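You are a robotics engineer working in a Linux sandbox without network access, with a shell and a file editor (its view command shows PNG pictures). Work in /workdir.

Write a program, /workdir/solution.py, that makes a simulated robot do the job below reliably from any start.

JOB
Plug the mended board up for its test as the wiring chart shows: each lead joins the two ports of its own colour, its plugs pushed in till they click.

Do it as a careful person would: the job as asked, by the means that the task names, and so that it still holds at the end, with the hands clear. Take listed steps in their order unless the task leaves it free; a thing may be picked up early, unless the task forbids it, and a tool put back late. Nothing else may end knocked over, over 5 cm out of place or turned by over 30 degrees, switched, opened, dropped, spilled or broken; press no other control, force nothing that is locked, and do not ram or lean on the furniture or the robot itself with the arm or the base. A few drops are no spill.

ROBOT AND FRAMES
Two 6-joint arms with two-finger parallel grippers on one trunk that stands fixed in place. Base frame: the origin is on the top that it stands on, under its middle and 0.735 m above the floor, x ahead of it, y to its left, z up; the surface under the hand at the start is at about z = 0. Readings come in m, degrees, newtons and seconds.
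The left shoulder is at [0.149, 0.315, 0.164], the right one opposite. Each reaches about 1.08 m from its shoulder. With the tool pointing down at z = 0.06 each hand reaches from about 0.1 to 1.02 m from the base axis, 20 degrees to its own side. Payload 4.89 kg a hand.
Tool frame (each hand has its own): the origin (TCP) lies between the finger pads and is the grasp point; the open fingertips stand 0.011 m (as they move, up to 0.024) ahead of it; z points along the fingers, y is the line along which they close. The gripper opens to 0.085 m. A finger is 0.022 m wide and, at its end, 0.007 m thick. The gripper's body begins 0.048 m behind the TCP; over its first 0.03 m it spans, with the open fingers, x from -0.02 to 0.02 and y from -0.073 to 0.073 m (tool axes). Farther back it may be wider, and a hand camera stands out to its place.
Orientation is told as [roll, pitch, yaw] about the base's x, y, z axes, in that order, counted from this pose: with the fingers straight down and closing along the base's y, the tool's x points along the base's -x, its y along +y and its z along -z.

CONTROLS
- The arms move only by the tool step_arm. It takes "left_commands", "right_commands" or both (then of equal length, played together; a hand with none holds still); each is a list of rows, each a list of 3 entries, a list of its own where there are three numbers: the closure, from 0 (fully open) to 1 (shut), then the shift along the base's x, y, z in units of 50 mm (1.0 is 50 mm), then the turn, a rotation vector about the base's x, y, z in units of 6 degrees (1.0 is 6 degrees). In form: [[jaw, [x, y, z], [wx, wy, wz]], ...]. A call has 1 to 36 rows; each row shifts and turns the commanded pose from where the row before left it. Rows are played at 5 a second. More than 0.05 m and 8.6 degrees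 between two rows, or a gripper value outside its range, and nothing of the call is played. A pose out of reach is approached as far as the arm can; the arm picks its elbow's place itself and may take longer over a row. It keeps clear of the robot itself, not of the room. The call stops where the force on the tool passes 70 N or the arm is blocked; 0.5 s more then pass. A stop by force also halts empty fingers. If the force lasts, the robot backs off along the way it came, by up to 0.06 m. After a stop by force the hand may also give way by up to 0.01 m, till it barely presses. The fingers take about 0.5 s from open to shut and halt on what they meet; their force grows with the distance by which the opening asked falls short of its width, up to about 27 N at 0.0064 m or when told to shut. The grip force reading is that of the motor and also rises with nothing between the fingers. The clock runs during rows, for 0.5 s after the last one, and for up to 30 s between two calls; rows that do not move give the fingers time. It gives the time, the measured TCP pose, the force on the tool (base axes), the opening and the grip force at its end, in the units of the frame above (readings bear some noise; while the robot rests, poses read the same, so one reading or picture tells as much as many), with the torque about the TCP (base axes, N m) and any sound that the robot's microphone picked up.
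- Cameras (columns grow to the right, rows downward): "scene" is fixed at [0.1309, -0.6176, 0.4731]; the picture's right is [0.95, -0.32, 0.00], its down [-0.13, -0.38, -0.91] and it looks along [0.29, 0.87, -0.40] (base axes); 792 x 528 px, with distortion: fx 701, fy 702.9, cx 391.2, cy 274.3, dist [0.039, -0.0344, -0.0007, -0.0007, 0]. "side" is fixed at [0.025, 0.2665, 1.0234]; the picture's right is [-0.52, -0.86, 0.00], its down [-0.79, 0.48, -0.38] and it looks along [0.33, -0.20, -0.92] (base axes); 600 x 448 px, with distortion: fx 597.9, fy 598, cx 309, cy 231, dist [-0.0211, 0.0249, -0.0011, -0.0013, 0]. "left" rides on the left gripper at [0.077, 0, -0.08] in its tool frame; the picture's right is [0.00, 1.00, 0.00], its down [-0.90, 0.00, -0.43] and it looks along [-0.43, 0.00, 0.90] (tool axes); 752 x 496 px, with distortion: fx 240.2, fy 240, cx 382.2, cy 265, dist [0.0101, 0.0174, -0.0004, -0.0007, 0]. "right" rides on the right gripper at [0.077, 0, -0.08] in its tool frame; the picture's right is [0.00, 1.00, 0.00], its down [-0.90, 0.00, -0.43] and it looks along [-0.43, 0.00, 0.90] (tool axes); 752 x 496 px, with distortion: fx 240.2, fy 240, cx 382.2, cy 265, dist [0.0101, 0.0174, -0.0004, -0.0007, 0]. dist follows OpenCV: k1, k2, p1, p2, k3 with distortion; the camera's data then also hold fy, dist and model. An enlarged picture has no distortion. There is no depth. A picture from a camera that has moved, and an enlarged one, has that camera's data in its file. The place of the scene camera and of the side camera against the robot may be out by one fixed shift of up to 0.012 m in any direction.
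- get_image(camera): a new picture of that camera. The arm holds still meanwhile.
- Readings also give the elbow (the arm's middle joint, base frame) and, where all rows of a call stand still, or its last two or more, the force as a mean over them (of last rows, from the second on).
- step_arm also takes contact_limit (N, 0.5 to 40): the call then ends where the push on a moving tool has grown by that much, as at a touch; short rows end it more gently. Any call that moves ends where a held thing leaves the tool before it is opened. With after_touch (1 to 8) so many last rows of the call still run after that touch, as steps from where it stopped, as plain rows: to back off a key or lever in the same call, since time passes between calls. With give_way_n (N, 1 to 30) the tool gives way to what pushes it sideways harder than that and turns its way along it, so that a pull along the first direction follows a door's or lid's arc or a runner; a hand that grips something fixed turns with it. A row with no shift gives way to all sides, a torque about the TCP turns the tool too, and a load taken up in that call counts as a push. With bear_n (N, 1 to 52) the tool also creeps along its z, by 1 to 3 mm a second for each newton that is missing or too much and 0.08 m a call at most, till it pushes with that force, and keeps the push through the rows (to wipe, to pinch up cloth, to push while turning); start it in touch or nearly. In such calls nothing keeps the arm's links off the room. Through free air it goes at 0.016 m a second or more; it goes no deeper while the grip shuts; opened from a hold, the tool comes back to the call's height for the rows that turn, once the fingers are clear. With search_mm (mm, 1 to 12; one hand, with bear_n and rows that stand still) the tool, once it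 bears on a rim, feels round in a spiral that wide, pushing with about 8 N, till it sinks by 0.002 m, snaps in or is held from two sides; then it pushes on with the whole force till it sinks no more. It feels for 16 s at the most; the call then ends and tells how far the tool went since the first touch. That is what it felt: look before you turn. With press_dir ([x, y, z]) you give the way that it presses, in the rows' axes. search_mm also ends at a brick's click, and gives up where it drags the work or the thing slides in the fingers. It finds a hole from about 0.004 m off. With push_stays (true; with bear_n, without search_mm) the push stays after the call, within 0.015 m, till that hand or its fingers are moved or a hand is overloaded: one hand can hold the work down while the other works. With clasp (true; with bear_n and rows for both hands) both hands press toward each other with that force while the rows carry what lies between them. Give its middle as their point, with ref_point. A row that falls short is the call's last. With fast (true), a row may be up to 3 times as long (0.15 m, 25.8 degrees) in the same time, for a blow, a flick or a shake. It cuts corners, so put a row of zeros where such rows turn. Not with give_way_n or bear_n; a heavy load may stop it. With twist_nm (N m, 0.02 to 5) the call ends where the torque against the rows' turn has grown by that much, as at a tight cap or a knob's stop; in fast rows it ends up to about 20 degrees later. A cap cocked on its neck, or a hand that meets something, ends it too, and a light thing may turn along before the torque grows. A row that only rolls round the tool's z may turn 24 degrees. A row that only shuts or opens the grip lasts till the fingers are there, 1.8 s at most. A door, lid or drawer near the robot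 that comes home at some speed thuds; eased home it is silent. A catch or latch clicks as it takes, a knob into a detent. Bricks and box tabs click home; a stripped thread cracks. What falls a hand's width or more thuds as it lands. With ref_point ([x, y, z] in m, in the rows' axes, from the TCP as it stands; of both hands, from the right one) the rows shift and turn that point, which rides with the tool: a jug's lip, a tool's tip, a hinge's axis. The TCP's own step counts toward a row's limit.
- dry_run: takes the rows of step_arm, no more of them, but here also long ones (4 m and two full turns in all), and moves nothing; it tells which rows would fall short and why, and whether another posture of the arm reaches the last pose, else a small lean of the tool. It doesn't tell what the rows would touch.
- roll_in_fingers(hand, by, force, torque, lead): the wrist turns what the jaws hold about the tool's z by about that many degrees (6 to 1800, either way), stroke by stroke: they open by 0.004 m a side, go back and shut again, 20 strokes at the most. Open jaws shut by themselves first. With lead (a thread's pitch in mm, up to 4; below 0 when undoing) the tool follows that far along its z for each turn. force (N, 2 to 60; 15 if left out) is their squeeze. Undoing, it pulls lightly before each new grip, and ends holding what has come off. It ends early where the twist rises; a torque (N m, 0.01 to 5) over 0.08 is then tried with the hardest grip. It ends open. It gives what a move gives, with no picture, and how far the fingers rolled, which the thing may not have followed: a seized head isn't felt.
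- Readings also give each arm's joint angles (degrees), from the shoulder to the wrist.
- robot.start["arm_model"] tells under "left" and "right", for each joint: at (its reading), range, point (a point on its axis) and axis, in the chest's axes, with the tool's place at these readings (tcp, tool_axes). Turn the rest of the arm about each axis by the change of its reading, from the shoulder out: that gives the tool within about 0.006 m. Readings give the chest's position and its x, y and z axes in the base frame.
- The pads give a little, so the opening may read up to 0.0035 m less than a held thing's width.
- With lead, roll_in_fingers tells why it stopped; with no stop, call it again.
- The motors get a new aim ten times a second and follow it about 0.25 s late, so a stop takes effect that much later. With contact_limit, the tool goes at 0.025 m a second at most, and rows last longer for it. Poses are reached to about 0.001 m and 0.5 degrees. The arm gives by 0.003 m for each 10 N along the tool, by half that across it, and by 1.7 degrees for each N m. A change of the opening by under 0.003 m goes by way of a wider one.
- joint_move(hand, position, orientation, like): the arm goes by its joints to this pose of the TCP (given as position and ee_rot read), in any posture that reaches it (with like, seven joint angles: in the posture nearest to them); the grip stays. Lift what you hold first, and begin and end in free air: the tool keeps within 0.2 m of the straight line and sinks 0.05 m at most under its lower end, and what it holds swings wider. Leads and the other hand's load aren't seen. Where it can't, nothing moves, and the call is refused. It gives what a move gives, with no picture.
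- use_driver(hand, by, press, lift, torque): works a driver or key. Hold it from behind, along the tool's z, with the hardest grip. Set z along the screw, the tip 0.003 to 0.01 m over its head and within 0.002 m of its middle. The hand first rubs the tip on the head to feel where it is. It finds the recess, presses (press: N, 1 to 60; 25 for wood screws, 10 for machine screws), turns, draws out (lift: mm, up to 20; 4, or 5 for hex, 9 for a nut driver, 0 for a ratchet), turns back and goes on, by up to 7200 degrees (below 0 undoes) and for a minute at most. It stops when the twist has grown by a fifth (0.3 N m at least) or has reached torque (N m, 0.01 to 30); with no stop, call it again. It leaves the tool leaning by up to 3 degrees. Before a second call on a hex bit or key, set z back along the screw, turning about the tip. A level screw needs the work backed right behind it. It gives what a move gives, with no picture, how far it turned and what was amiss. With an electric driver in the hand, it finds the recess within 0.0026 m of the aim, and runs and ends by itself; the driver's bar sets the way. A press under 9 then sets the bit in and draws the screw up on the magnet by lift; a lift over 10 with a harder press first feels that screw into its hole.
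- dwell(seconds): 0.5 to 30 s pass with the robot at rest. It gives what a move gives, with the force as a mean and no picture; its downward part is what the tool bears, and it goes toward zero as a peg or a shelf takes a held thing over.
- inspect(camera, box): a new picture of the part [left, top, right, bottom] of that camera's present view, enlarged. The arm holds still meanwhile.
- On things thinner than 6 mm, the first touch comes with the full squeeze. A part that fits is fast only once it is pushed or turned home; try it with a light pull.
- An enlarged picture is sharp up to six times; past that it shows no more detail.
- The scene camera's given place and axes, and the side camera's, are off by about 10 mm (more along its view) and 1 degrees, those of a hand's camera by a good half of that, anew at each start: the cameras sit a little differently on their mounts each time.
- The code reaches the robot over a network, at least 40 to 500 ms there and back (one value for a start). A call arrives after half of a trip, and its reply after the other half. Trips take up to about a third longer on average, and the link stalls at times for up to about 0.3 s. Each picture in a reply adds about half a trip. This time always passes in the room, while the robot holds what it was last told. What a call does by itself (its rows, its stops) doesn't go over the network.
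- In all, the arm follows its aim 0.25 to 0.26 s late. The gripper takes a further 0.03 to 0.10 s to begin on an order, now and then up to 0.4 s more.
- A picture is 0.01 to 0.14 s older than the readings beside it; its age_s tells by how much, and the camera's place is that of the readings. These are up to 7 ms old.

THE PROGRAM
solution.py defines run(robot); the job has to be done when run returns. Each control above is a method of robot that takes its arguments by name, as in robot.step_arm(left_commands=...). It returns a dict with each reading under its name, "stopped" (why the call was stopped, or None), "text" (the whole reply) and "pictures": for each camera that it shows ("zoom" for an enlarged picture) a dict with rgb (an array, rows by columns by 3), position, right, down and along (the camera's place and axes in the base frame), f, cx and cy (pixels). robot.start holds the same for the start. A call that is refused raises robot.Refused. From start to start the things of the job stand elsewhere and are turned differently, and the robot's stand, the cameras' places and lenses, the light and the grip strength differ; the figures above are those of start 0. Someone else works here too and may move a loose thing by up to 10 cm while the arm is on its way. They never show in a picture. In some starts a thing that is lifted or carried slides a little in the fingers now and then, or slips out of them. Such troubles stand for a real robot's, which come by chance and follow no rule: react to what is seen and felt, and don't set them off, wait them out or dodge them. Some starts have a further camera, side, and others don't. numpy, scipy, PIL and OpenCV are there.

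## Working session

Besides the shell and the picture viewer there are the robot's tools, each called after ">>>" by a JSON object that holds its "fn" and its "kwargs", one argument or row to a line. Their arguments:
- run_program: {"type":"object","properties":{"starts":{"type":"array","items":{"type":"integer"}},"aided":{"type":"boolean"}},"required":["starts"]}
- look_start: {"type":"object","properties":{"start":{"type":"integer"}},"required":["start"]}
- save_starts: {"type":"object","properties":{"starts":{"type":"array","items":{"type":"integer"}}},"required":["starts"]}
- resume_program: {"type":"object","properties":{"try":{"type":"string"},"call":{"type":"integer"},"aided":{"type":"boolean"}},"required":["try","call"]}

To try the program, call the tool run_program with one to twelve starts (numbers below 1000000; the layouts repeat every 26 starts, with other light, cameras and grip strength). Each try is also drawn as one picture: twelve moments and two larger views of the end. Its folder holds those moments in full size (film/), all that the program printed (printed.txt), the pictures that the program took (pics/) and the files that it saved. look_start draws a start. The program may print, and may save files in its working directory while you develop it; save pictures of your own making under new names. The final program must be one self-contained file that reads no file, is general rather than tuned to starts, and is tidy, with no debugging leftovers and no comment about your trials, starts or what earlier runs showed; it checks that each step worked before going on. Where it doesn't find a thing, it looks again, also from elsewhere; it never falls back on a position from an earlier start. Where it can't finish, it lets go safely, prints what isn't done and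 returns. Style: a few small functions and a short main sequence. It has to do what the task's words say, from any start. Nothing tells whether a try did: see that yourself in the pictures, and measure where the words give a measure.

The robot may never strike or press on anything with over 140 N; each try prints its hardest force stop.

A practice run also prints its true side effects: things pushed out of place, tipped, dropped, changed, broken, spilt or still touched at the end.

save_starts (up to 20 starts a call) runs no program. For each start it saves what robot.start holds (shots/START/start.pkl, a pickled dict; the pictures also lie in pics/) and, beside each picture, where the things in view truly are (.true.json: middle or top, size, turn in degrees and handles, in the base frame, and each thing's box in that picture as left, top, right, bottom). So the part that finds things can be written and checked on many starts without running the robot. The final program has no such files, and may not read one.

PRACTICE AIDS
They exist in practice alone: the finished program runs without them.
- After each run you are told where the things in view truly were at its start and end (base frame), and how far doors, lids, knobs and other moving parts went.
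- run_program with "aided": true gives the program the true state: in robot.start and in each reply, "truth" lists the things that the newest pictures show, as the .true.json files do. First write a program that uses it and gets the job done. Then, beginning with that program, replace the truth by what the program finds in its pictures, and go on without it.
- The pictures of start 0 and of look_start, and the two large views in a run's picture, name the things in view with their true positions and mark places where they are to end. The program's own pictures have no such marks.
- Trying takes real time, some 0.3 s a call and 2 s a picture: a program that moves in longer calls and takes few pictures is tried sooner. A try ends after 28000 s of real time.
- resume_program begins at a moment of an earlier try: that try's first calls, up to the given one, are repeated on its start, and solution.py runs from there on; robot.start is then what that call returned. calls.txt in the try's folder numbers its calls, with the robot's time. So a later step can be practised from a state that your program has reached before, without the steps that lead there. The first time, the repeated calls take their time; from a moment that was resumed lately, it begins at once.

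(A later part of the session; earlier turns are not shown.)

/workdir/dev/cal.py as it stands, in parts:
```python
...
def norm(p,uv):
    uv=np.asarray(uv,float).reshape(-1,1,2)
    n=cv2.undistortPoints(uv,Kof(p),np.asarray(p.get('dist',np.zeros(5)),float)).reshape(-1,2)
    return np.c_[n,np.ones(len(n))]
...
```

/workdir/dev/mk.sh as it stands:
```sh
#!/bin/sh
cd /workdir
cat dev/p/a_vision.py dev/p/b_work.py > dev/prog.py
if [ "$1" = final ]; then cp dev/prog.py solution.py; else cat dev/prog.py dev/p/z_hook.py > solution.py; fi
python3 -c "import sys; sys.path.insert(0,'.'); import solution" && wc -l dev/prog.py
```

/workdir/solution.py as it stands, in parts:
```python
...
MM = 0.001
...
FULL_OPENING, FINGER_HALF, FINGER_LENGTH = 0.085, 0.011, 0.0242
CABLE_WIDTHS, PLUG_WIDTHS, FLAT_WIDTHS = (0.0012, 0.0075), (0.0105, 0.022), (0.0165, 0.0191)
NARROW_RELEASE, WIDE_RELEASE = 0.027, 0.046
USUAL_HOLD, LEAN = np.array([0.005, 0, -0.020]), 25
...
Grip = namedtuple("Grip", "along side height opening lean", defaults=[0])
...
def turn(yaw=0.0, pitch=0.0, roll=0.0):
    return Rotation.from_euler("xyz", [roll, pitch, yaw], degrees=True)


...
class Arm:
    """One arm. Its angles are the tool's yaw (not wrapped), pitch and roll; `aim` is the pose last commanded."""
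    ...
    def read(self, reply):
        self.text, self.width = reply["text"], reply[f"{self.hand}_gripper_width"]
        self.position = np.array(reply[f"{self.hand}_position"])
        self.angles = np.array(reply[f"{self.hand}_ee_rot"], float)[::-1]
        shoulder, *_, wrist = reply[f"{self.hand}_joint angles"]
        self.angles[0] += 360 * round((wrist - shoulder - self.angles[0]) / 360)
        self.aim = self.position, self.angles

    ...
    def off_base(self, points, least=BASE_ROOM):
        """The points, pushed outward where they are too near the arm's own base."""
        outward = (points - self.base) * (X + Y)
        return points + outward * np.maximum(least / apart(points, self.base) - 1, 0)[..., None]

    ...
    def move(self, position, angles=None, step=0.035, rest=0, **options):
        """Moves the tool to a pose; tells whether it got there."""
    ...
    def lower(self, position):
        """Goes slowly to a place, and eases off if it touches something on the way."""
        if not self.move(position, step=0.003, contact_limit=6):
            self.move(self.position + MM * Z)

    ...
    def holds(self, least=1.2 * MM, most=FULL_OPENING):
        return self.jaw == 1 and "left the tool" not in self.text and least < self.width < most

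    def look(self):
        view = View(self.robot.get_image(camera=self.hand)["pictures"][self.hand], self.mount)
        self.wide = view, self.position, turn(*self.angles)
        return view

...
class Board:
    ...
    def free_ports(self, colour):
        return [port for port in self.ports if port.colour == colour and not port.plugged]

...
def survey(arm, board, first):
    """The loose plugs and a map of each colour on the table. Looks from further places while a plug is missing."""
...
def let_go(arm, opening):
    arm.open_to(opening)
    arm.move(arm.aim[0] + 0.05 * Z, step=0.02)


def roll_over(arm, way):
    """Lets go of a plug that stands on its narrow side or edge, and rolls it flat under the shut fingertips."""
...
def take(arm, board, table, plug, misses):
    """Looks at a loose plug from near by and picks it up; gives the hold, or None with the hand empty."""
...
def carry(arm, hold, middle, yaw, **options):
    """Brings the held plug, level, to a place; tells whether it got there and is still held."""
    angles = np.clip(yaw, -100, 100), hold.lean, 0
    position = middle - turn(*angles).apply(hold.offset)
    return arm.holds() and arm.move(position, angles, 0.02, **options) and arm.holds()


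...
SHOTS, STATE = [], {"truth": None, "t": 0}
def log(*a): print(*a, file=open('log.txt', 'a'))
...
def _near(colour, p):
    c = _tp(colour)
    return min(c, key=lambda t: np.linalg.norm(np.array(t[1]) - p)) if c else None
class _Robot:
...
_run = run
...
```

>>> {"fn": "resume_program", "kwargs": {
  "try": "033_start5211",
  "call": 368,
  "aided": true
}}

```text
start 5211: the program ran to its end; ended at 707 s after 47 calls; force stops 3, the hardest at 70 N; side effects: none; picture: runs/034_start5211/film.png
truly, at the start (base frame, m): blue lead middle [0.247, 0.133, 0.003]; blue plug middle [0.347, 0.125, 0.006], turned -109.0 degrees; blue plug middle [0.33, 0.076, 0.006], turned -109.0 degrees; green lead middle [0.254, 0.462, 0.003]; green plug middle [0.355, 0.461, 0.006], turned -106.0 degrees; green plug middle [0.341, 0.411, 0.006], turned -106.0 degrees; yellow lead middle [0.125, 0.096, 0.003]; yellow plug middle [0.223, 0.07, 0.006], turned -120.0 degrees; yellow plug middle [0.196, 0.025, 0.006], turned -120.0 degrees; red lead middle [0.179, 0.255, 0.003]; red plug middle [0.28, 0.267, 0.006], turned -98.0 degrees; red plug middle [0.272, 0.216, 0.006], turned -98.0 degrees; wiring chart middle [0.596, 0.247, 0.133], turned -90.0 degrees; new copper stator middle [0.41, 0.765, 0.019], turned -90.0 degrees; red scrap tray middle [0.32, 0.645, 0.014], turned -90.0 degrees; blower motor leaflet middle [0.584, 0.93, 0.133], turned -90.0 degrees
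truly, at the end (base frame, m): blue lead middle [0.322, 0.26, 0.021]; blue plug middle [0.355, 0.28, 0.01], turned -84.0 degrees; blue plug middle [0.22, 0.2, 0.012], turned 92.0 degrees; green lead middle [0.286, 0.305, 0.017]; green plug middle [0.379, 0.37, 0.032], turned -90.0 degrees; green plug middle [0.379, 0.242, 0.032], turned -90.0 degrees; yellow lead middle [0.274, 0.095, 0.003]; yellow plug middle [0.368, 0.189, 0.007], turned -68.0 degrees; yellow plug middle [0.346, -0.021, 0.006], turned -131.0 degrees; red lead middle [0.214, 0.231, 0.003]; red plug middle [0.295, 0.26, 0.006], turned -91.0 degrees; red plug middle [0.319, 0.245, 0.006], turned -73.0 degrees; red scrap tray middle [0.32, 0.645, 0.014], turned -90.0 degrees; wiring chart middle [0.596, 0.247, 0.133], turned -90.0 degrees; new copper stator middle [0.41, 0.765, 0.019], turned -90.0 degrees; power board leaflet middle [0.549, -0.44, 0.133], turned -90.0 degrees
Traceback (most recent call last):
  File "solution.py", line 908, in run
    try: _run(_Robot(robot))
         ~~~~^^^^^^^^^^^^^^^
  File "solution.py", line 835, in run
    undone = do_job(arm, Arm(robot, "right"))
  File "solution.py", line 918, in do_job
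    colour = next(p.colour for p in board.ports if p.plugged and board.free_ports(p.colour))
StopIteration
```

```bash
cd /workdir && ls dev/solution_v6.py dev/p/b_work_v6.py && cat > dev/p/z_taut.py <<'EOF'

# ---- development: remedies for a plug that lies on its narrow side, compared on leads kinked on purpose
REMEDIES, EVENTS = ['over', 'taut', 'taut', 'tilt', 'plain'], 26
_plug_up = plug_up
def x_lay(arm, hold, spot, yaw, roll=0):
    hold = hold._replace(lean=np.clip(hold.lean, 0, LEAN)); angles = (yaw, hold.lean, roll)
    arm.move(spot + 0.05 * Z - turn(*angles).apply(hold.offset), angles, 0.02)
    if arm.holds(): arm.lower(spot + (0.006 if roll else MM) * Z - turn(*angles).apply(hold.offset))
    let_go(arm, NARROW_RELEASE if roll else WIDE_RELEASE)
def x_taut(arm, hold, seated, port):
    way = np.sign((port.seat - seated.seat)[1]) * Y - 0.2 * X + 0.25 * Z; way /= np.linalg.norm(way)
    yaw = np.degrees(np.arctan2(way[1], way[0]))
    carry(arm, hold, seated.seat - 0.02 * X + 0.2 * way, yaw)
    ok = arm.move(arm.aim[0] + 0.2 * way, step=0.005, contact_limit=3)
    log('XPULL', ok, round(np.linalg.norm(arm.position - seated.seat), 3), arm.heard_pop); arm.look()
    arm.move(arm.position - 0.03 * way)
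    x_lay(arm, hold, port.front - 0.04 * X + 0.05 * way * Y, 0.5 * yaw)
def experiment(arm, board, colour):
    rng = np.random.default_rng(int(abs(arm.mount[0]) * 1e7))
    seated = next(p for p in board.ports if p.plugged and p.colour == colour); port = board.free_ports(colour)[0]
    last, fails = 'none', 0
    for i in range(EVENTS):
        table = survey(arm, board, fails)
        plug = next((p for p in table.plugs if p.colour == colour), None)
        hold = plug and take(arm, board, table, plug, [None] * (5 if fails % 2 == 0 else 2) if False else [None, None])
        if arm.heard_pop: log('XPOP after', last); return
        if not hold: fails += 1; log('XMISS'); continue
        flat = arm.holds(*FLAT_WIDTHS); log('XRES', last, 'flat' if flat else 'rolled', arm.width)
        side = np.sign((port.seat - seated.seat)[1])
        last = 'mess' if flat else REMEDIES[rng.integers(len(REMEDIES))]
        if last == 'mess':
            spot = arm.off_base(seated.front + [-rng.uniform(0.02, 0.12), side * rng.uniform(-0.02, 0.14), 0], 0.3)
            x_lay(arm, hold, spot, rng.choice([-1, 1]) * rng.uniform(150, 235))
        elif last == 'taut': x_taut(arm, hold, seated, port)
        elif last == 'plain': x_lay(arm, hold, port.front - 0.04 * X + 0.05 * side * Y, 45 * side)
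        elif last == 'tilt': x_lay(arm, hold, port.front - 0.04 * X + 0.05 * side * Y, 45 * side, rng.choice([-45, 45]))
        else:
            arm.lower(arm.aim[0] * (X + Y) + (FINGER_LENGTH + 2 * MM) * Z); roll_over(arm, rng.choice([-1, 1]))
_deliver = deliver
def deliver(arm, board, table, plug, hold, port, effort):
    _deliver(arm, board, table, plug, hold, port, effort)
    subject = ['green', 'blue'][int(abs(arm.mount[1]) * 1e6) % 2]
    if plug.colour == subject and port and port.plugged and len(board.free_ports(subject)) == 1 and not STATE.get('x'):
        STATE['x'] = True; log('XSUBJECT', subject); experiment(arm, board, subject); raise StopIteration
def run(robot):
    try: _run(_Robot(robot))
    except StopIteration: pass
    except Exception: log(traceback.format_exc()); print(traceback.format_exc()[-400:])
    b = STATE.get('board'); pickle.dump(SHOTS, open('shots.pkl', 'wb')); pickle.dump([(p.colour, p.seat, p.yaw) for p in b.ports], open('ports.pkl', 'wb'))
EOF
cat > dev/xsum.py <<'EOF'
import sys,glob,re,collections
C=collections.Counter()
for d in sorted(sum([glob.glob(f'runs/{a}*') for a in sys.argv[1:]],[])):
    o=''
    for l in open(d+'/log.txt'):
        w=l.split()
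        if l.startswith('XRES'): o+=f" {w[1]}>{float(w[3])*1000:.0f}"; C[w[1],w[2]]+=1
        elif l.startswith('XPULL'): o+=f" ({w[2]})"
        elif l.startswith('X'): o+=' '+' '.join(w)[1:]
        if 'passed its limit' in l: o+='!!FORCE'
        if 'leant' in l: o+='!!LEANT'
    print(d[5:],o)
print(sorted(C.items()))
EOF
dev/mk.sh && cat dev/p/z_taut.py >> solution.py && python3 -c "import solution"
```

```text
dev/p/b_work_v6.py
dev/solution_v6.py
845 dev/prog.py
```

>>> {"fn": "run_program", "kwargs": {
  "starts": [2,10,13,17,28,36],
  "aided": true
}}

```text
start 2: the program ran to its end; ended at 694 s after 377 calls; force stops 0; side effects: rig keys lead b is still touched; picture: runs/035_start2/film.png
truly, at the start (base frame, m): blue lead middle [0.283, 0.191, 0.003]; blue plug middle [0.38, 0.22, 0.006], turned -88.0 degrees; blue plug middle [0.382, 0.168, 0.006], turned -88.0 degrees; green lead middle [0.267, 0.429, 0.003]; green plug middle [0.367, 0.412, 0.006], turned -115.0 degrees; green plug middle [0.345, 0.365, 0.006], turned -115.0 degrees; yellow lead middle [0.238, 0.05, 0.003]; yellow plug middle [0.339, 0.06, 0.006], turned -99.0 degrees; yellow plug middle [0.33, 0.009, 0.006], turned -99.0 degrees; red lead middle [0.249, 0.334, 0.003]; red plug middle [0.345, 0.302, 0.006], turned -124.0 degrees; red plug middle [0.317, 0.259, 0.006], turned -124.0 degrees; red scrap tray middle [0.37, 0.645, 0.014], turned -90.0 degrees; blue relay middle [0.375, -0.2, 0.014], turned -90.0 degrees; round buzzer middle [0.32, -0.2, 0.011], turned -90.0 degrees; wiring chart middle [0.646, 0.252, 0.133], turned -89.0 degrees
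truly, at the end (base frame, m): blue lead middle [0.094, 0.12, 0.003]; blue plug middle [0.179, 0.151, 0.006], turned -91.0 degrees; blue plug middle [0.201, 0.122, 0.006], turned -74.0 degrees; green lead middle [0.337, 0.391, 0.018]; green plug middle [0.362, 0.374, 0.035], turned 7.0 degrees; green plug middle [0.402, 0.307, 0.058], turned 5.0 degrees; yellow lead middle [0.336, 0.134, 0.017]; yellow plug middle [0.429, 0.198, 0.032], turned -89.0 degrees; yellow plug middle [0.429, 0.07, 0.032], turned -90.0 degrees; red lead middle [0.356, 0.06, 0.03]; red plug middle [0.429, -0.035, 0.032], turned -90.0 degrees; red plug middle [0.429, 0.154, 0.032], turned -90.0 degrees; wiring chart middle [0.646, 0.252, 0.133], turned -89.0 degrees; red scrap tray middle [0.37, 0.645, 0.014], turned -90.0 degrees; white block capacitor middle [0.375, -0.27, 0.018], turned -90.0 degrees; power board leaflet middle [0.599, -0.44, 0.133], turned -90.0 degrees

start 10: the program ran to its end; ended at 620 s after 336 calls; force stops 0; side effects: rig keys lead b is still touched; picture: runs/035_start10/film.png
truly, at the start (base frame, m): blue lead middle [0.263, 0.126, 0.003]; blue plug middle [0.361, 0.152, 0.006], turned -90.0 degrees; blue plug middle [0.361, 0.1, 0.006], turned -90.0 degrees; green lead middle [0.246, 0.392, 0.003]; green plug middle [0.341, 0.424, 0.006], turned -87.0 degrees; green plug middle [0.344, 0.372, 0.006], turned -87.0 degrees; yellow lead middle [0.22, 0.013, 0.003]; yellow plug middle [0.321, 0.022, 0.006], turned -100.0 degrees; yellow plug middle [0.312, -0.029, 0.006], turned -100.0 degrees; red lead middle [0.227, 0.248, 0.003]; red plug middle [0.325, 0.223, 0.006], turned -119.0 degrees; red plug middle [0.3, 0.178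, 0.006], turned -119.0 degrees; wiring chart middle [0.593, 0.17, 0.133], turned -90.0 degrees; new copper stator middle [0.41, 0.715, 0.019], turned -90.0 degrees; red scrap tray middle [0.32, 0.595, 0.014], turned -90.0 degrees; burnt stator middle [0.235, 0.715, 0.019], turned -90.0 degrees
truly, at the end (base frame, m): blue lead middle [0.073, 0.124, 0.003]; blue plug middle [0.169, 0.149, 0.006], turned -91.0 degrees; blue plug middle [0.173, 0.082, 0.006], turned -100.0 degrees; green lead middle [0.235, 0.328, 0.025]; green plug middle [0.311, 0.386, 0.01], turned -56.0 degrees; green plug middle [0.324, 0.345, 0.059], turned -41.0 degrees; yellow lead middle [0.286, 0.084, 0.016]; yellow plug middle [0.379, 0.148, 0.032], turned -90.0 degrees; yellow plug middle [0.379, 0.02, 0.032], turned -90.0 degrees; red lead middle [0.306, 0.01, 0.03]; red plug middle [0.379, -0.085, 0.032], turned -90.0 degrees; red plug middle [0.379, 0.104, 0.032], turned -90.0 degrees; red scrap tray middle [0.32, 0.595, 0.014], turned -90.0 degrees; wiring chart middle [0.593, 0.17, 0.133], turned -90.0 degrees; power board leaflet middle [0.549, -0.49, 0.133], turned -90.0 degrees; white block capacitor middle [0.325, -0.32, 0.018], turned -90.0 degrees

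start 13: the program ran to its end; ended at 670 s after 349 calls; force stops 0; side effects: rig fan lead a is still touched; picture: runs/035_start13/film.png
truly, at the start (base frame, m): blue lead middle [0.236, 0.136, 0.003]; blue plug middle [0.336, 0.141, 0.006], turned -102.0 degrees; blue plug middle [0.326, 0.091, 0.006], turned -102.0 degrees; green lead middle [0.242, 0.387, 0.003]; green plug middle [0.337, 0.421, 0.006], turned -86.0 degrees; green plug middle [0.341, 0.369, 0.006], turned -86.0 degrees; yellow lead middle [0.251, -0.017, 0.003]; yellow plug middle [0.35, 0.006, 0.006], turned -92.0 degrees; yellow plug middle [0.348, -0.046, 0.006], turned -92.0 degrees; red lead middle [0.281, 0.279, 0.003]; red plug middle [0.375, 0.316, 0.006], turned -83.0 degrees; red plug middle [0.381, 0.265, 0.006], turned -83.0 degrees; wiring chart middle [0.646, 0.156, 0.133], turned -89.0 degrees; red scrap tray middle [0.37, 0.595, 0.014], turned -90.0 degrees; burnt stator middle [0.285, 0.715, 0.019], turned -90.0 degrees; new copper stator middle [0.46, 0.715, 0.019], turned -90.0 degrees
truly, at the end (base frame, m): blue lead middle [0.301, 0.359, 0.021]; blue plug middle [0.407, 0.293, 0.056], turned -55.0 degrees; blue plug middle [0.346, 0.473, 0.011], turned 97.0 degrees; green lead middle [0.336, 0.257, 0.015]; green plug middle [0.429, 0.32, 0.032], turned -90.0 degrees; green plug middle [0.429, 0.192, 0.032], turned -90.0 degrees; yellow lead middle [0.336, 0.084, 0.016]; yellow plug middle [0.429, 0.148, 0.032], turned -90.0 degrees; yellow plug middle [0.429, 0.02, 0.032], turned -90.0 degrees; red lead middle [0.356, 0.01, 0.029]; red plug middle [0.429, -0.085, 0.032], turned -90.0 degrees; red plug middle [0.429, 0.104, 0.032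], turned -89.0 degrees; wiring chart middle [0.646, 0.156, 0.133], turned -89.0 degrees; red scrap tray middle [0.37, 0.595, 0.014], turned -90.0 degrees; white block capacitor middle [0.375, -0.32, 0.018], turned -90.0 degrees; finned heat sink middle [0.265, -0.305, 0.02], turned -90.0 degrees

start 17: the program ran to its end; ended at 610 s after 298 calls; force stops 0; side effects: rig keys lead a is still touched; picture: runs/035_start17/film.png
truly, at the start (base frame, m): blue lead middle [0.223, 0.207, 0.003]; blue plug middle [0.324, 0.203, 0.006], turned -107.0 degrees; blue plug middle [0.309, 0.153, 0.006], turned -107.0 degrees; green lead middle [0.253, 0.381, 0.003]; green plug middle [0.329, 0.447, 0.006], turned -64.0 degrees; green plug middle [0.352, 0.401, 0.006], turned -64.0 degrees; yellow lead middle [0.294, 0.03, 0.003]; yellow plug middle [0.382, 0.08, 0.006], turned -75.0 degrees; yellow plug middle [0.395, 0.03, 0.006], turned -75.0 degrees; red lead middle [0.294, 0.291, 0.003]; red plug middle [0.379, 0.345, 0.006], turned -73.0 degrees; red plug middle [0.395, 0.295, 0.006], turned -73.0 degrees; red scrap tray middle [0.37, 0.645, 0.014], turned -90.0 degrees; new copper stator middle [0.46, 0.765, 0.019], turned -90.0 degrees; blue relay middle [0.375, -0.2, 0.014], turned -90.0 degrees; wiring chart middle [0.646, 0.248, 0.133], turned -90.0 degrees
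truly, at the end (base frame, m): blue lead middle [0.124, 0.145, 0.003]; blue plug middle [0.219, 0.169, 0.006], turned -91.0 degrees; blue plug middle [0.223, 0.104, 0.006], turned -101.0 degrees; green lead middle [0.261, 0.394, 0.021]; green plug middle [0.358, 0.393, 0.052], turned 97.0 degrees; green plug middle [0.347, 0.429, 0.006], turned 71.0 degrees; yellow lead middle [0.336, 0.134, 0.016]; yellow plug middle [0.429, 0.198, 0.032], turned -90.0 degrees; yellow plug middle [0.429, 0.07, 0.032], turned -91.0 degrees; red lead middle [0.356, 0.06, 0.029]; red plug middle [0.429, -0.035, 0.032], turned -90.0 degrees; red plug middle [0.429, 0.154, 0.032], turned -90.0 degrees; red scrap tray middle [0.37, 0.645, 0.014], turned -90.0 degrees; wiring chart middle [0.646, 0.248, 0.133], turned -90.0 degrees; white block capacitor middle [0.375, -0.27, 0.018], turned -90.0 degrees; power board leaflet middle [0.599, -0.44, 0.133], turned -90.0 degrees

start 28: the program ran to its end; ended at 1111 s after 599 calls; force stops 0; side effects: none; picture: runs/035_start28/film.png
truly, at the start (base frame, m): blue lead middle [0.283, 0.191, 0.003]; blue plug middle [0.38, 0.22, 0.006], turned -88.0 degrees; blue plug middle [0.382, 0.168, 0.006], turned -88.0 degrees; green lead middle [0.268, 0.429, 0.003]; green plug middle [0.367, 0.412, 0.006], turned -115.0 degrees; green plug middle [0.345, 0.365, 0.006], turned -115.0 degrees; yellow lead middle [0.238, 0.05, 0.003]; yellow plug middle [0.339, 0.06, 0.006], turned -99.0 degrees; yellow plug middle [0.33, 0.009, 0.006], turned -99.0 degrees; red lead middle [0.25, 0.334, 0.003]; red plug middle [0.345, 0.302, 0.006], turned -124.0 degrees; red plug middle [0.317, 0.259, 0.006], turned -124.0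 degrees; red scrap tray middle [0.37, 0.645, 0.014], turned -90.0 degrees; new copper stator middle [0.46, 0.765, 0.019], turned -90.0 degrees; burnt stator middle [0.285, 0.765, 0.019], turned -90.0 degrees; blue relay middle [0.375, -0.2, 0.014], turned -90.0 degrees
truly, at the end (base frame, m): blue lead middle [0.353, 0.421, 0.015]; blue plug middle [0.429, 0.287, 0.032], turned -93.0 degrees; blue plug middle [0.378, 0.566, 0.01], turned 111.0 degrees; green lead middle [0.398, 0.325, 0.02]; green plug middle [0.429, 0.242, 0.032], turned -90.0 degrees; green plug middle [0.428, 0.371, 0.032], turned -94.0 degrees; yellow lead middle [0.336, 0.134, 0.016]; yellow plug middle [0.429, 0.198, 0.032], turned -90.0 degrees; yellow plug middle [0.429, 0.07, 0.032], turned -90.0 degrees; red lead middle [0.356, 0.06, 0.031]; red plug middle [0.429, -0.035, 0.033], turned -90.0 degrees; red plug middle [0.429, 0.154, 0.032], turned -90.0 degrees; red scrap tray middle [0.372, 0.648, 0.014], turned -90.0 degrees; new copper stator middle [0.46, 0.765, 0.019], turned -90.0 degrees; burnt stator middle [0.285, 0.765, 0.019], turned -90.0 degrees; white block capacitor middle [0.375, -0.27, 0.018], turned -90.0 degrees

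start 36: the program ran to its end; ended at 352 s after 210 calls; force stops 0; side effects: rig fan lead b is still touched; picture: runs/035_start36/film.png
truly, at the start (base frame, m): blue lead middle [0.263, 0.126, 0.003]; blue plug middle [0.361, 0.152, 0.006], turned -90.0 degrees; blue plug middle [0.361, 0.1, 0.006], turned -90.0 degrees; green lead middle [0.245, 0.392, 0.003]; green plug middle [0.341, 0.424, 0.006], turned -87.0 degrees; green plug middle [0.344, 0.372, 0.006], turned -87.0 degrees; yellow lead middle [0.22, 0.013, 0.003]; yellow plug middle [0.321, 0.022, 0.006], turned -100.0 degrees; yellow plug middle [0.312, -0.029, 0.006], turned -100.0 degrees; red lead middle [0.227, 0.248, 0.003]; red plug middle [0.325, 0.223, 0.006], turned -119.0 degrees; red plug middle [0.3, 0.178, 0.006], turned -119.0 degrees; wiring chart middle [0.593, 0.17, 0.133], turned -90.0 degrees; red scrap tray middle [0.32, 0.595, 0.014], turned -90.0 degrees; new copper stator middle [0.41, 0.715, 0.019], turned -90.0 degrees; blue relay middle [0.325, -0.25, 0.014], turned -90.0 degrees
truly, at the end (base frame, m): blue lead middle [0.315, 0.209, 0.049]; blue plug middle [0.379, 0.236, 0.032], turned -90.0 degrees; blue plug middle [0.348, 0.296, 0.063], turned 11.0 degrees; green lead middle [0.279, 0.243, 0.01]; green plug middle [0.365, 0.322, 0.007], turned -74.0 degrees; green plug middle [0.379, 0.192, 0.032], turned -90.0 degrees; yellow lead middle [0.286, 0.084, 0.016]; yellow plug middle [0.379, 0.148, 0.032], turned -90.0 degrees; yellow plug middle [0.379, 0.02, 0.032], turned -90.0 degrees; red lead middle [0.306, 0.01, 0.029]; red plug middle [0.379, -0.085, 0.032], turned -90.0 degrees; red plug middle [0.379, 0.104, 0.032], turned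 -90.0 degrees; wiring chart middle [0.593, 0.17, 0.133], turned -90.0 degrees; red scrap tray middle [0.32, 0.595, 0.014], turned -90.0 degrees; white block capacitor middle [0.325, -0.32, 0.018], turned -90.0 degrees; power board leaflet middle [0.549, -0.49, 0.133], turned -90.0 degrees
```

```bash
cd /workdir && python3 dev/xsum.py 035; for k in 2 10 13 17; do echo "-- $k"; grep -B1 -A1 "pop" runs/035_start$k/log.txt | cut -c1-170 | head -4; done; grep -B2 "XPULL" runs/035_start28/log.txt | cut -c1-260 | head -8
```

```text
035_start10  SUBJECT green none>18 mess>2 plain>21 tilt>21 over>21 over>18 mess>21 tilt>19 mess>18 mess>18 mess>18 mess>21 (0.404) POP after taut
035_start13  SUBJECT blue none>18 mess>18 mess>21 (0.353) taut>21 tilt>21 (0.354) taut>12 (0.357) taut>12 (0.358) taut>12 tilt>12 tilt>12 (0.404) POP after taut
035_start17  SUBJECT green none>18 mess>21 over>20 (0.351) taut>20 over>20 (0.355) taut>18 mess>18 mess>12 (0.405) POP after taut
035_start2  SUBJECT green none>18 mess>18 mess>18 mess>18 mess>12 (0.35) taut>18 mess>18 mess>18 mess>21 tilt>3 (0.33) POP after taut
035_start28  SUBJECT blue none>18 mess>18 mess>20 over>18 mess>18 mess>12 over>12 over>12 over>12 tilt>12 plain>22 (0.367) MISS MISS MISS MISS MISS MISS MISS MISS MISS MISS MISS MISS MISS MISS MISS
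035_start36  SUBJECT blue none>18 mess>18 POP after mess
[(('mess', 'flat'), 13), (('mess', 'rolled'), 10), (('none', 'flat'), 6), (('over', 'flat'), 2), (('over', 'rolled'), 6), (('plain', 'rolled'), 2), (('taut', 'flat'), 2), (('taut', 'rolled'), 5), (('tilt', 'flat'), 1), (('tilt', 'rolled'), 6)]
-- 2
    mv 660.2 l 7 [0.3766 0.4009 0.1031] [100.3, 0.3, -0.2] 0.0028 [0.0, 0.1, -0.4]
    mv 667.4 l 36 [0.3472 0.5436 0.1398] [100.2, 0.0, 0.1] 0.0028 [0.3, 0.8, 0.1] heard: pop stopped in row 33 (left hand): the force on the tool changed by as much as wa
XPULL False 0.33 True
-- 10
    mv 582.4 l 6 [0.3217 0.3767 0.0977] [100.1, -0.1, 0.5] 0.0213 [0.3, -0.5, -0.9]
    mv 590.3 l 36 [0.2978 0.5412 0.1374] [100.1, -0.1, 0.4] 0.0213 [0.2, -0.4, 0.4] heard: pop
    mv 592.3 l 7 [0.2835 0.5678 0.1458] [100.1, -0.1, 0.4] 0.0213 [0.9, -0.3, -1.0]
-- 13
    mv 632.9 l 8 [0.3705 0.4228 0.0994] [99.9, 0.6, 0.1] 0.0119 [0.0, -0.3, -0.7]
    mv 640.8 l 36 [0.3381 0.5891 0.1423] [99.9, 0.2, 0.0] 0.0119 [0.5, 0.2, -0.3] heard: pop
    mv 642.5 l 5 [0.3341 0.612  0.1488] [99.8, 0.2, 0.0] 0.0119 [0.2, -0.1, 0.1]
-- 17
    mv 571.2 l 5 [0.3704 0.4285 0.0984] [100.4, -0.1, 0.3] 0.0123 [0.3, 0.0, -0.3]
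    mv 579.2 l 36 [0.3378 0.5946 0.1423] [100.5, -0.1, 0.3] 0.0123 [0.1, 0.9, -0.4] heard: pop
    mv 581.0 l 5 [0.3336 0.6183 0.1483] [100.4, -0.1, 0.3] 0.0123 [0.3, -0.3, -0.5]
    mv 836.6 l 16 [0.3691 0.4718 0.0984] [99.8, 0.4, 0.0] 0.0219 [-0.9, -0.5, 0.7]
    mv 844.3 l 36 [0.3408 0.6254 0.1386] [99.6, 0.4, 0.0] 0.0 [-0.7, -0.7, 0.0] stopped in row 35 (left hand): the held thing left the tool; the commanded pose is now the measured one
XPULL False 0.367 False
```

```bash
cd /workdir && python3 - <<'EOF'
s=open('dev/p/z_taut.py').read()
s=s.replace("REMEDIES, EVENTS = ['over', 'taut', 'taut', 'tilt', 'plain'], 26","REMEDIES, EVENTS = ['over', 'wind', 'wind', 'straight', 'spin'], 34")
s=s.replace("""        elif last == 'taut': x_taut(arm, hold, seated, port)
""","""        elif last == 'spin':
            spot = arm.off_base(seated.front + [-rng.uniform(0.02, 0.12), side * rng.uniform(-0.02, 0.14), 0], 0.3)
            x_lay(arm, hold, spot, -np.sign(arm.aim[1][0]) * rng.uniform(90, 150))
        elif last == 'wind':
            top = seated.front + [-0.02, side * 0.02, 0.25]; th = rng.choice([-1, 1]) * 235
            arm.move(top, (0, 0, 0), 0.02); arm.move(top, (th, 0, 0)); arm.move(top, (0, 0, 0))
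            x_lay(arm, hold, port.front - 0.02 * X + 0.03 * side * Y, 30 * side)
        elif last == 'straight':
            x_lay(arm, hold, seated.front + [-0.07, side * 0.255, 0], 100 * side)
""")
s=s.replace("""            arm.lower(arm.aim[0] * (X + Y) + (FINGER_LENGTH + 2 * MM) * Z); roll_over(arm, rng.choice([-1, 1]))
""","""            arm.lower(arm.aim[0] * (X + Y) + (FINGER_LENGTH + 2 * MM) * Z); STATE['peek'] = colour; roll_over(arm, rng.choice([-1, 1]))
_lift = Arm.lift
def x_lift(arm, h):
    c = STATE.pop('peek', None)
    if not c: return _lift(arm, h)
    arm.look(); a = _near(c, arm.position); z = arm.position[2] - FINGER_LENGTH; r = _lift(arm, h); arm.look(); b = _near(c, arm.position)
    log('XPEEK', f"[tip{z * 1000:.0f},z{a[1][2] * 1000:.0f},z{b[1][2] * 1000:.0f}]"); return r
Arm.lift = x_lift
""")
s=s.replace("subject = ['green', 'blue'][int(abs(arm.mount[1]) * 1e6) % 2]","subject = 'yellow'")
s=s.replace("take(arm, board, table, plug, [None] * (5 if fails % 2 == 0 else 2) if False else [None, None])","take(arm, board, table, plug, [None, None] if not fails else [Grip(-5, 0, 0, 34)] * (5 if fails % 2 else 2))")
s=s.replace("        flat = arm.holds(*FLAT_WIDTHS);","        fails = 0\n        if arm.width < 0.008: x_lay(arm, hold, port.front - 0.03 * X, 0); log('XPINCH'); last = 'none'; continue\n        flat = arm.holds(*FLAT_WIDTHS);")
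open('dev/p/z_taut.py','w').write(s)
EOF
sed -i "s/elif l.startswith('X'): o+=' '+' '.join(w)\[1:\]/elif l.startswith('XPEEK'): o+=' '+w[1]\n        elif l.startswith('X'): o+=' '+' '.join(w)[1:]/" dev/xsum.py; dev/mk.sh && cat dev/p/z_taut.py >> solution.py && python3 -c "import solution"
```

```text
845 dev/prog.py
```

>>> {"fn": "run_program", "kwargs": {
  "starts": [2,13,17,19],
  "aided": true
}}

```text
start 2: the program ran to its end; ended at 1477 s after 724 calls; force stops 0; side effects: none; picture: runs/036_start2/film.png
truly, at the start (base frame, m): blue lead middle [0.283, 0.191, 0.003]; blue plug middle [0.38, 0.22, 0.006], turned -88.0 degrees; blue plug middle [0.382, 0.168, 0.006], turned -88.0 degrees; green lead middle [0.267, 0.429, 0.003]; green plug middle [0.367, 0.412, 0.006], turned -115.0 degrees; green plug middle [0.345, 0.365, 0.006], turned -115.0 degrees; yellow lead middle [0.238, 0.05, 0.003]; yellow plug middle [0.339, 0.06, 0.006], turned -99.0 degrees; yellow plug middle [0.33, 0.009, 0.006], turned -99.0 degrees; red lead middle [0.249, 0.334, 0.003]; red plug middle [0.345, 0.302, 0.006], turned -124.0 degrees; red plug middle [0.317, 0.259, 0.006], turned -124.0 degrees; red scrap tray middle [0.37, 0.645, 0.014], turned -90.0 degrees; blue relay middle [0.375, -0.2, 0.014], turned -90.0 degrees; round buzzer middle [0.32, -0.2, 0.011], turned -90.0 degrees; wiring chart middle [0.646, 0.252, 0.133], turned -89.0 degrees
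truly, at the end (base frame, m): blue lead middle [0.214, 0.209, 0.003]; blue plug middle [0.316, 0.246, 0.006], turned -88.0 degrees; blue plug middle [0.302, 0.141, 0.006], turned -110.0 degrees; green lead middle [0.267, 0.429, 0.003]; green plug middle [0.367, 0.412, 0.006], turned -115.0 degrees; green plug middle [0.345, 0.365, 0.006], turned -115.0 degrees; yellow lead middle [0.381, 0.133, 0.017]; yellow plug middle [0.429, 0.197, 0.031], turned -89.0 degrees; yellow plug middle [0.343, 0.164, 0.013], turned 66.0 degrees; red lead middle [0.248, 0.336, 0.003]; red plug middle [0.345, 0.302, 0.006], turned -124.0 degrees; red plug middle [0.317, 0.268, 0.006], turned -116.0 degrees; wiring chart middle [0.646, 0.252, 0.133], turned -89.0 degrees; white block capacitor middle [0.375, -0.27, 0.018], turned -90.0 degrees; power board leaflet middle [0.599, -0.44, 0.133], turned -90.0 degrees; blue relay middle [0.375, -0.2, 0.014], turned -90.0 degrees

start 13: the program ran to its end; ended at 346 s after 165 calls; force stops 0; side effects: rig sensor lead a is still touched; picture: runs/036_start13/film.png
truly, at the start (base frame, m): blue lead middle [0.236, 0.136, 0.003]; blue plug middle [0.336, 0.141, 0.006], turned -102.0 degrees; blue plug middle [0.326, 0.091, 0.006], turned -102.0 degrees; green lead middle [0.242, 0.387, 0.003]; green plug middle [0.337, 0.421, 0.006], turned -86.0 degrees; green plug middle [0.341, 0.369, 0.006], turned -86.0 degrees; yellow lead middle [0.251, -0.017, 0.003]; yellow plug middle [0.35, 0.006, 0.006], turned -92.0 degrees; yellow plug middle [0.348, -0.046, 0.006], turned -92.0 degrees; red lead middle [0.281, 0.279, 0.003]; red plug middle [0.375, 0.316, 0.006], turned -83.0 degrees; red plug middle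 [0.381, 0.265, 0.006], turned -83.0 degrees; wiring chart middle [0.646, 0.156, 0.133], turned -89.0 degrees; red scrap tray middle [0.37, 0.595, 0.014], turned -90.0 degrees; burnt stator middle [0.285, 0.715, 0.019], turned -90.0 degrees; new copper stator middle [0.46, 0.715, 0.019], turned -90.0 degrees
truly, at the end (base frame, m): blue lead middle [0.123, 0.108, 0.003]; blue plug middle [0.219, 0.14, 0.006], turned -91.0 degrees; blue plug middle [0.221, 0.055, 0.006], turned -107.0 degrees; green lead middle [0.242, 0.387, 0.003]; green plug middle [0.337, 0.421, 0.006], turned -86.0 degrees; green plug middle [0.341, 0.369, 0.006], turned -86.0 degrees; yellow lead middle [0.323, -0.097, 0.032]; yellow plug middle [0.364, 0.011, 0.057], turned -39.0 degrees; yellow plug middle [0.304, -0.117, 0.009], turned 120.0 degrees; red lead middle [0.281, 0.287, 0.003]; red plug middle [0.375, 0.316, 0.006], turned -83.0 degrees; red plug middle [0.383, 0.267, 0.006], turned -93.0 degrees; blue relay middle [0.375, -0.25, 0.014], turned -90.0 degrees; round buzzer middle [0.32, -0.25, 0.011], turned -90.0 degrees; blue parts carrier middle [0.32, -0.285, 0.005], turned -90.0 degrees; wiring chart middle [0.646, 0.156, 0.133], turned -89.0 degrees

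start 17: the program ran to its end; ended at 1373 s after 603 calls; force stops 1, the hardest at 70 N; side effects: none; picture: runs/036_start17/film.png
truly, at the start (base frame, m): blue lead middle [0.223, 0.207, 0.003]; blue plug middle [0.324, 0.203, 0.006], turned -107.0 degrees; blue plug middle [0.309, 0.153, 0.006], turned -107.0 degrees; green lead middle [0.253, 0.381, 0.003]; green plug middle [0.329, 0.447, 0.006], turned -64.0 degrees; green plug middle [0.352, 0.401, 0.006], turned -64.0 degrees; yellow lead middle [0.294, 0.03, 0.003]; yellow plug middle [0.382, 0.08, 0.006], turned -75.0 degrees; yellow plug middle [0.395, 0.03, 0.006], turned -75.0 degrees; red lead middle [0.294, 0.291, 0.003]; red plug middle [0.379, 0.345, 0.006], turned -73.0 degrees; red plug middle [0.395, 0.295, 0.006], turned -73.0 degrees; red scrap tray middle [0.37, 0.645, 0.014], turned -90.0 degrees; new copper stator middle [0.46, 0.765, 0.019], turned -90.0 degrees; blue relay middle [0.375, -0.2, 0.014], turned -90.0 degrees; wiring chart middle [0.646, 0.248, 0.133], turned -90.0 degrees
truly, at the end (base frame, m): blue lead middle [0.123, 0.146, 0.003]; blue plug middle [0.218, 0.169, 0.006], turned -94.0 degrees; blue plug middle [0.222, 0.105, 0.006], turned -102.0 degrees; green lead middle [0.253, 0.381, 0.003]; green plug middle [0.329, 0.447, 0.006], turned -64.0 degrees; green plug middle [0.352, 0.401, 0.006], turned -64.0 degrees; yellow lead middle [0.332, 0.213, 0.01]; yellow plug middle [0.428, 0.197, 0.031], turned -86.0 degrees; yellow plug middle [0.339, 0.208, 0.007], turned 170.0 degrees; red lead middle [0.294, 0.291, 0.003]; red plug middle [0.379, 0.345, 0.006], turned -73.0 degrees; red plug middle [0.395, 0.295, 0.006], turned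 -73.0 degrees; wiring chart middle [0.646, 0.248, 0.133], turned -90.0 degrees; white block capacitor middle [0.375, -0.27, 0.018], turned -90.0 degrees; power board leaflet middle [0.599, -0.44, 0.133], turned -90.0 degrees; finned heat sink middle [0.265, -0.255, 0.02], turned -90.0 degrees

start 19: the program ran to its end; ended at 585 s after 268 calls; force stops 0; side effects: rig sensor lead a is still touched; picture: runs/036_start19/film.png
truly, at the start (base frame, m): blue lead middle [0.318, 0.316, 0.003]; blue plug middle [0.415, 0.352, 0.006], turned -124.0 degrees; blue plug middle [0.386, 0.308, 0.006], turned -124.0 degrees; green lead middle [0.232, 0.434, 0.003]; green plug middle [0.307, 0.501, 0.006], turned -63.0 degrees; green plug middle [0.331, 0.455, 0.006], turned -63.0 degrees; yellow lead middle [0.296, 0.083, 0.003]; yellow plug middle [0.392, 0.049, 0.006], turned -125.0 degrees; yellow plug middle [0.362, 0.006, 0.006], turned -125.0 degrees; red lead middle [0.253, 0.348, 0.003]; red plug middle [0.336, 0.405, 0.006], turned -70.0 degrees; red plug middle [0.353, 0.357, 0.006], turned -70.0 degrees; wiring chart middle [0.646, 0.277, 0.133], turned -91.0 degrees; burnt stator middle [0.285, 0.815, 0.019], turned -90.0 degrees; blue relay middle [0.375, -0.15, 0.014], turned -90.0 degrees; round buzzer middle [0.32, -0.15, 0.011], turned -90.0 degrees
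truly, at the end (base frame, m): blue lead middle [0.29, 0.053, 0.003]; blue plug middle [0.207, -0.036, 0.006], turned 77.0 degrees; blue plug middle [0.235, 0.147, 0.006], turned 3.0 degrees; green lead middle [0.232, 0.434, 0.003]; green plug middle [0.307, 0.501, 0.006], turned -63.0 degrees; green plug middle [0.331, 0.455, 0.006], turned -63.0 degrees; yellow lead middle [0.323, 0.245, 0.034]; yellow plug middle [0.357, 0.32, 0.053], turned -60.0 degrees; yellow plug middle [0.291, 0.247, 0.006], turned -127.0 degrees; red lead middle [0.253, 0.348, 0.003]; red plug middle [0.336, 0.405, 0.006], turned -70.0 degrees; red plug middle [0.353, 0.357, 0.006], turned -70.0 degrees; wiring chart middle [0.646, 0.277, 0.133], turned -91.0 degrees; power board leaflet middle [0.599, -0.39, 0.133], turned -90.0 degrees; white block capacitor middle [0.375, -0.22, 0.018], turned -90.0 degrees; red scrap tray middle [0.37, 0.695, 0.014], turned -90.0 degrees
```

```bash
cd /workdir && python3 dev/xsum.py 036
```

```text
036_start13  SUBJECT yellow none>18 mess>18 mess>18 mess>21 spin>18 mess>12 POP after straight
036_start17  SUBJECT yellow none>18 mess>19 straight>20 spin>21 wind>18 mess>21 wind>20 wind>12 straight>12 straight>12 [tip2,z10,z10] over>12 wind>12 wind>12 wind>12 spin>12 [tip13,z9,z11] over>12 spin>21 spin>12 spin>18 mess>20 spin>12 straight>12 spin>12 spin>18 mess>20 spin>12 spin>21 wind>12 [tip19,z10,z10] over>12!!FORCE [tip18,z9,z10] over>12 spin>12 straight>12 wind>12 spin>18
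036_start19  SUBJECT yellow none>18 mess>18 mess>21 straight>18 mess>12 straight>20 wind>18 mess>12 wind>18 mess>12 wind>18 mess>18 mess>18 POP after mess
036_start2  SUBJECT yellow none>18 mess>18 mess>18 mess>21 wind>18 mess>12 wind>12 spin>18 mess>18 mess>18 mess>18 mess>18 mess>18 mess>21 wind>20 spin>18 mess>18 mess>20 [tip-0,z12,z12] over>21 wind>18 mess>21 spin>21 wind>12 straight>20 spin>12 straight>12 [tip18,z10,z9] over>12 straight>12 wind>12 straight>12 straight>12 wind>12 straight>12 spin>18
[(('mess', 'flat'), 13), (('mess', 'rolled'), 15), (('none', 'flat'), 4), (('over', 'rolled'), 6), (('spin', 'flat'), 7), (('spin', 'rolled'), 11), (('straight', 'flat'), 1), (('straight', 'rolled'), 12), (('wind', 'flat'), 6), (('wind', 'rolled'), 12)]
```

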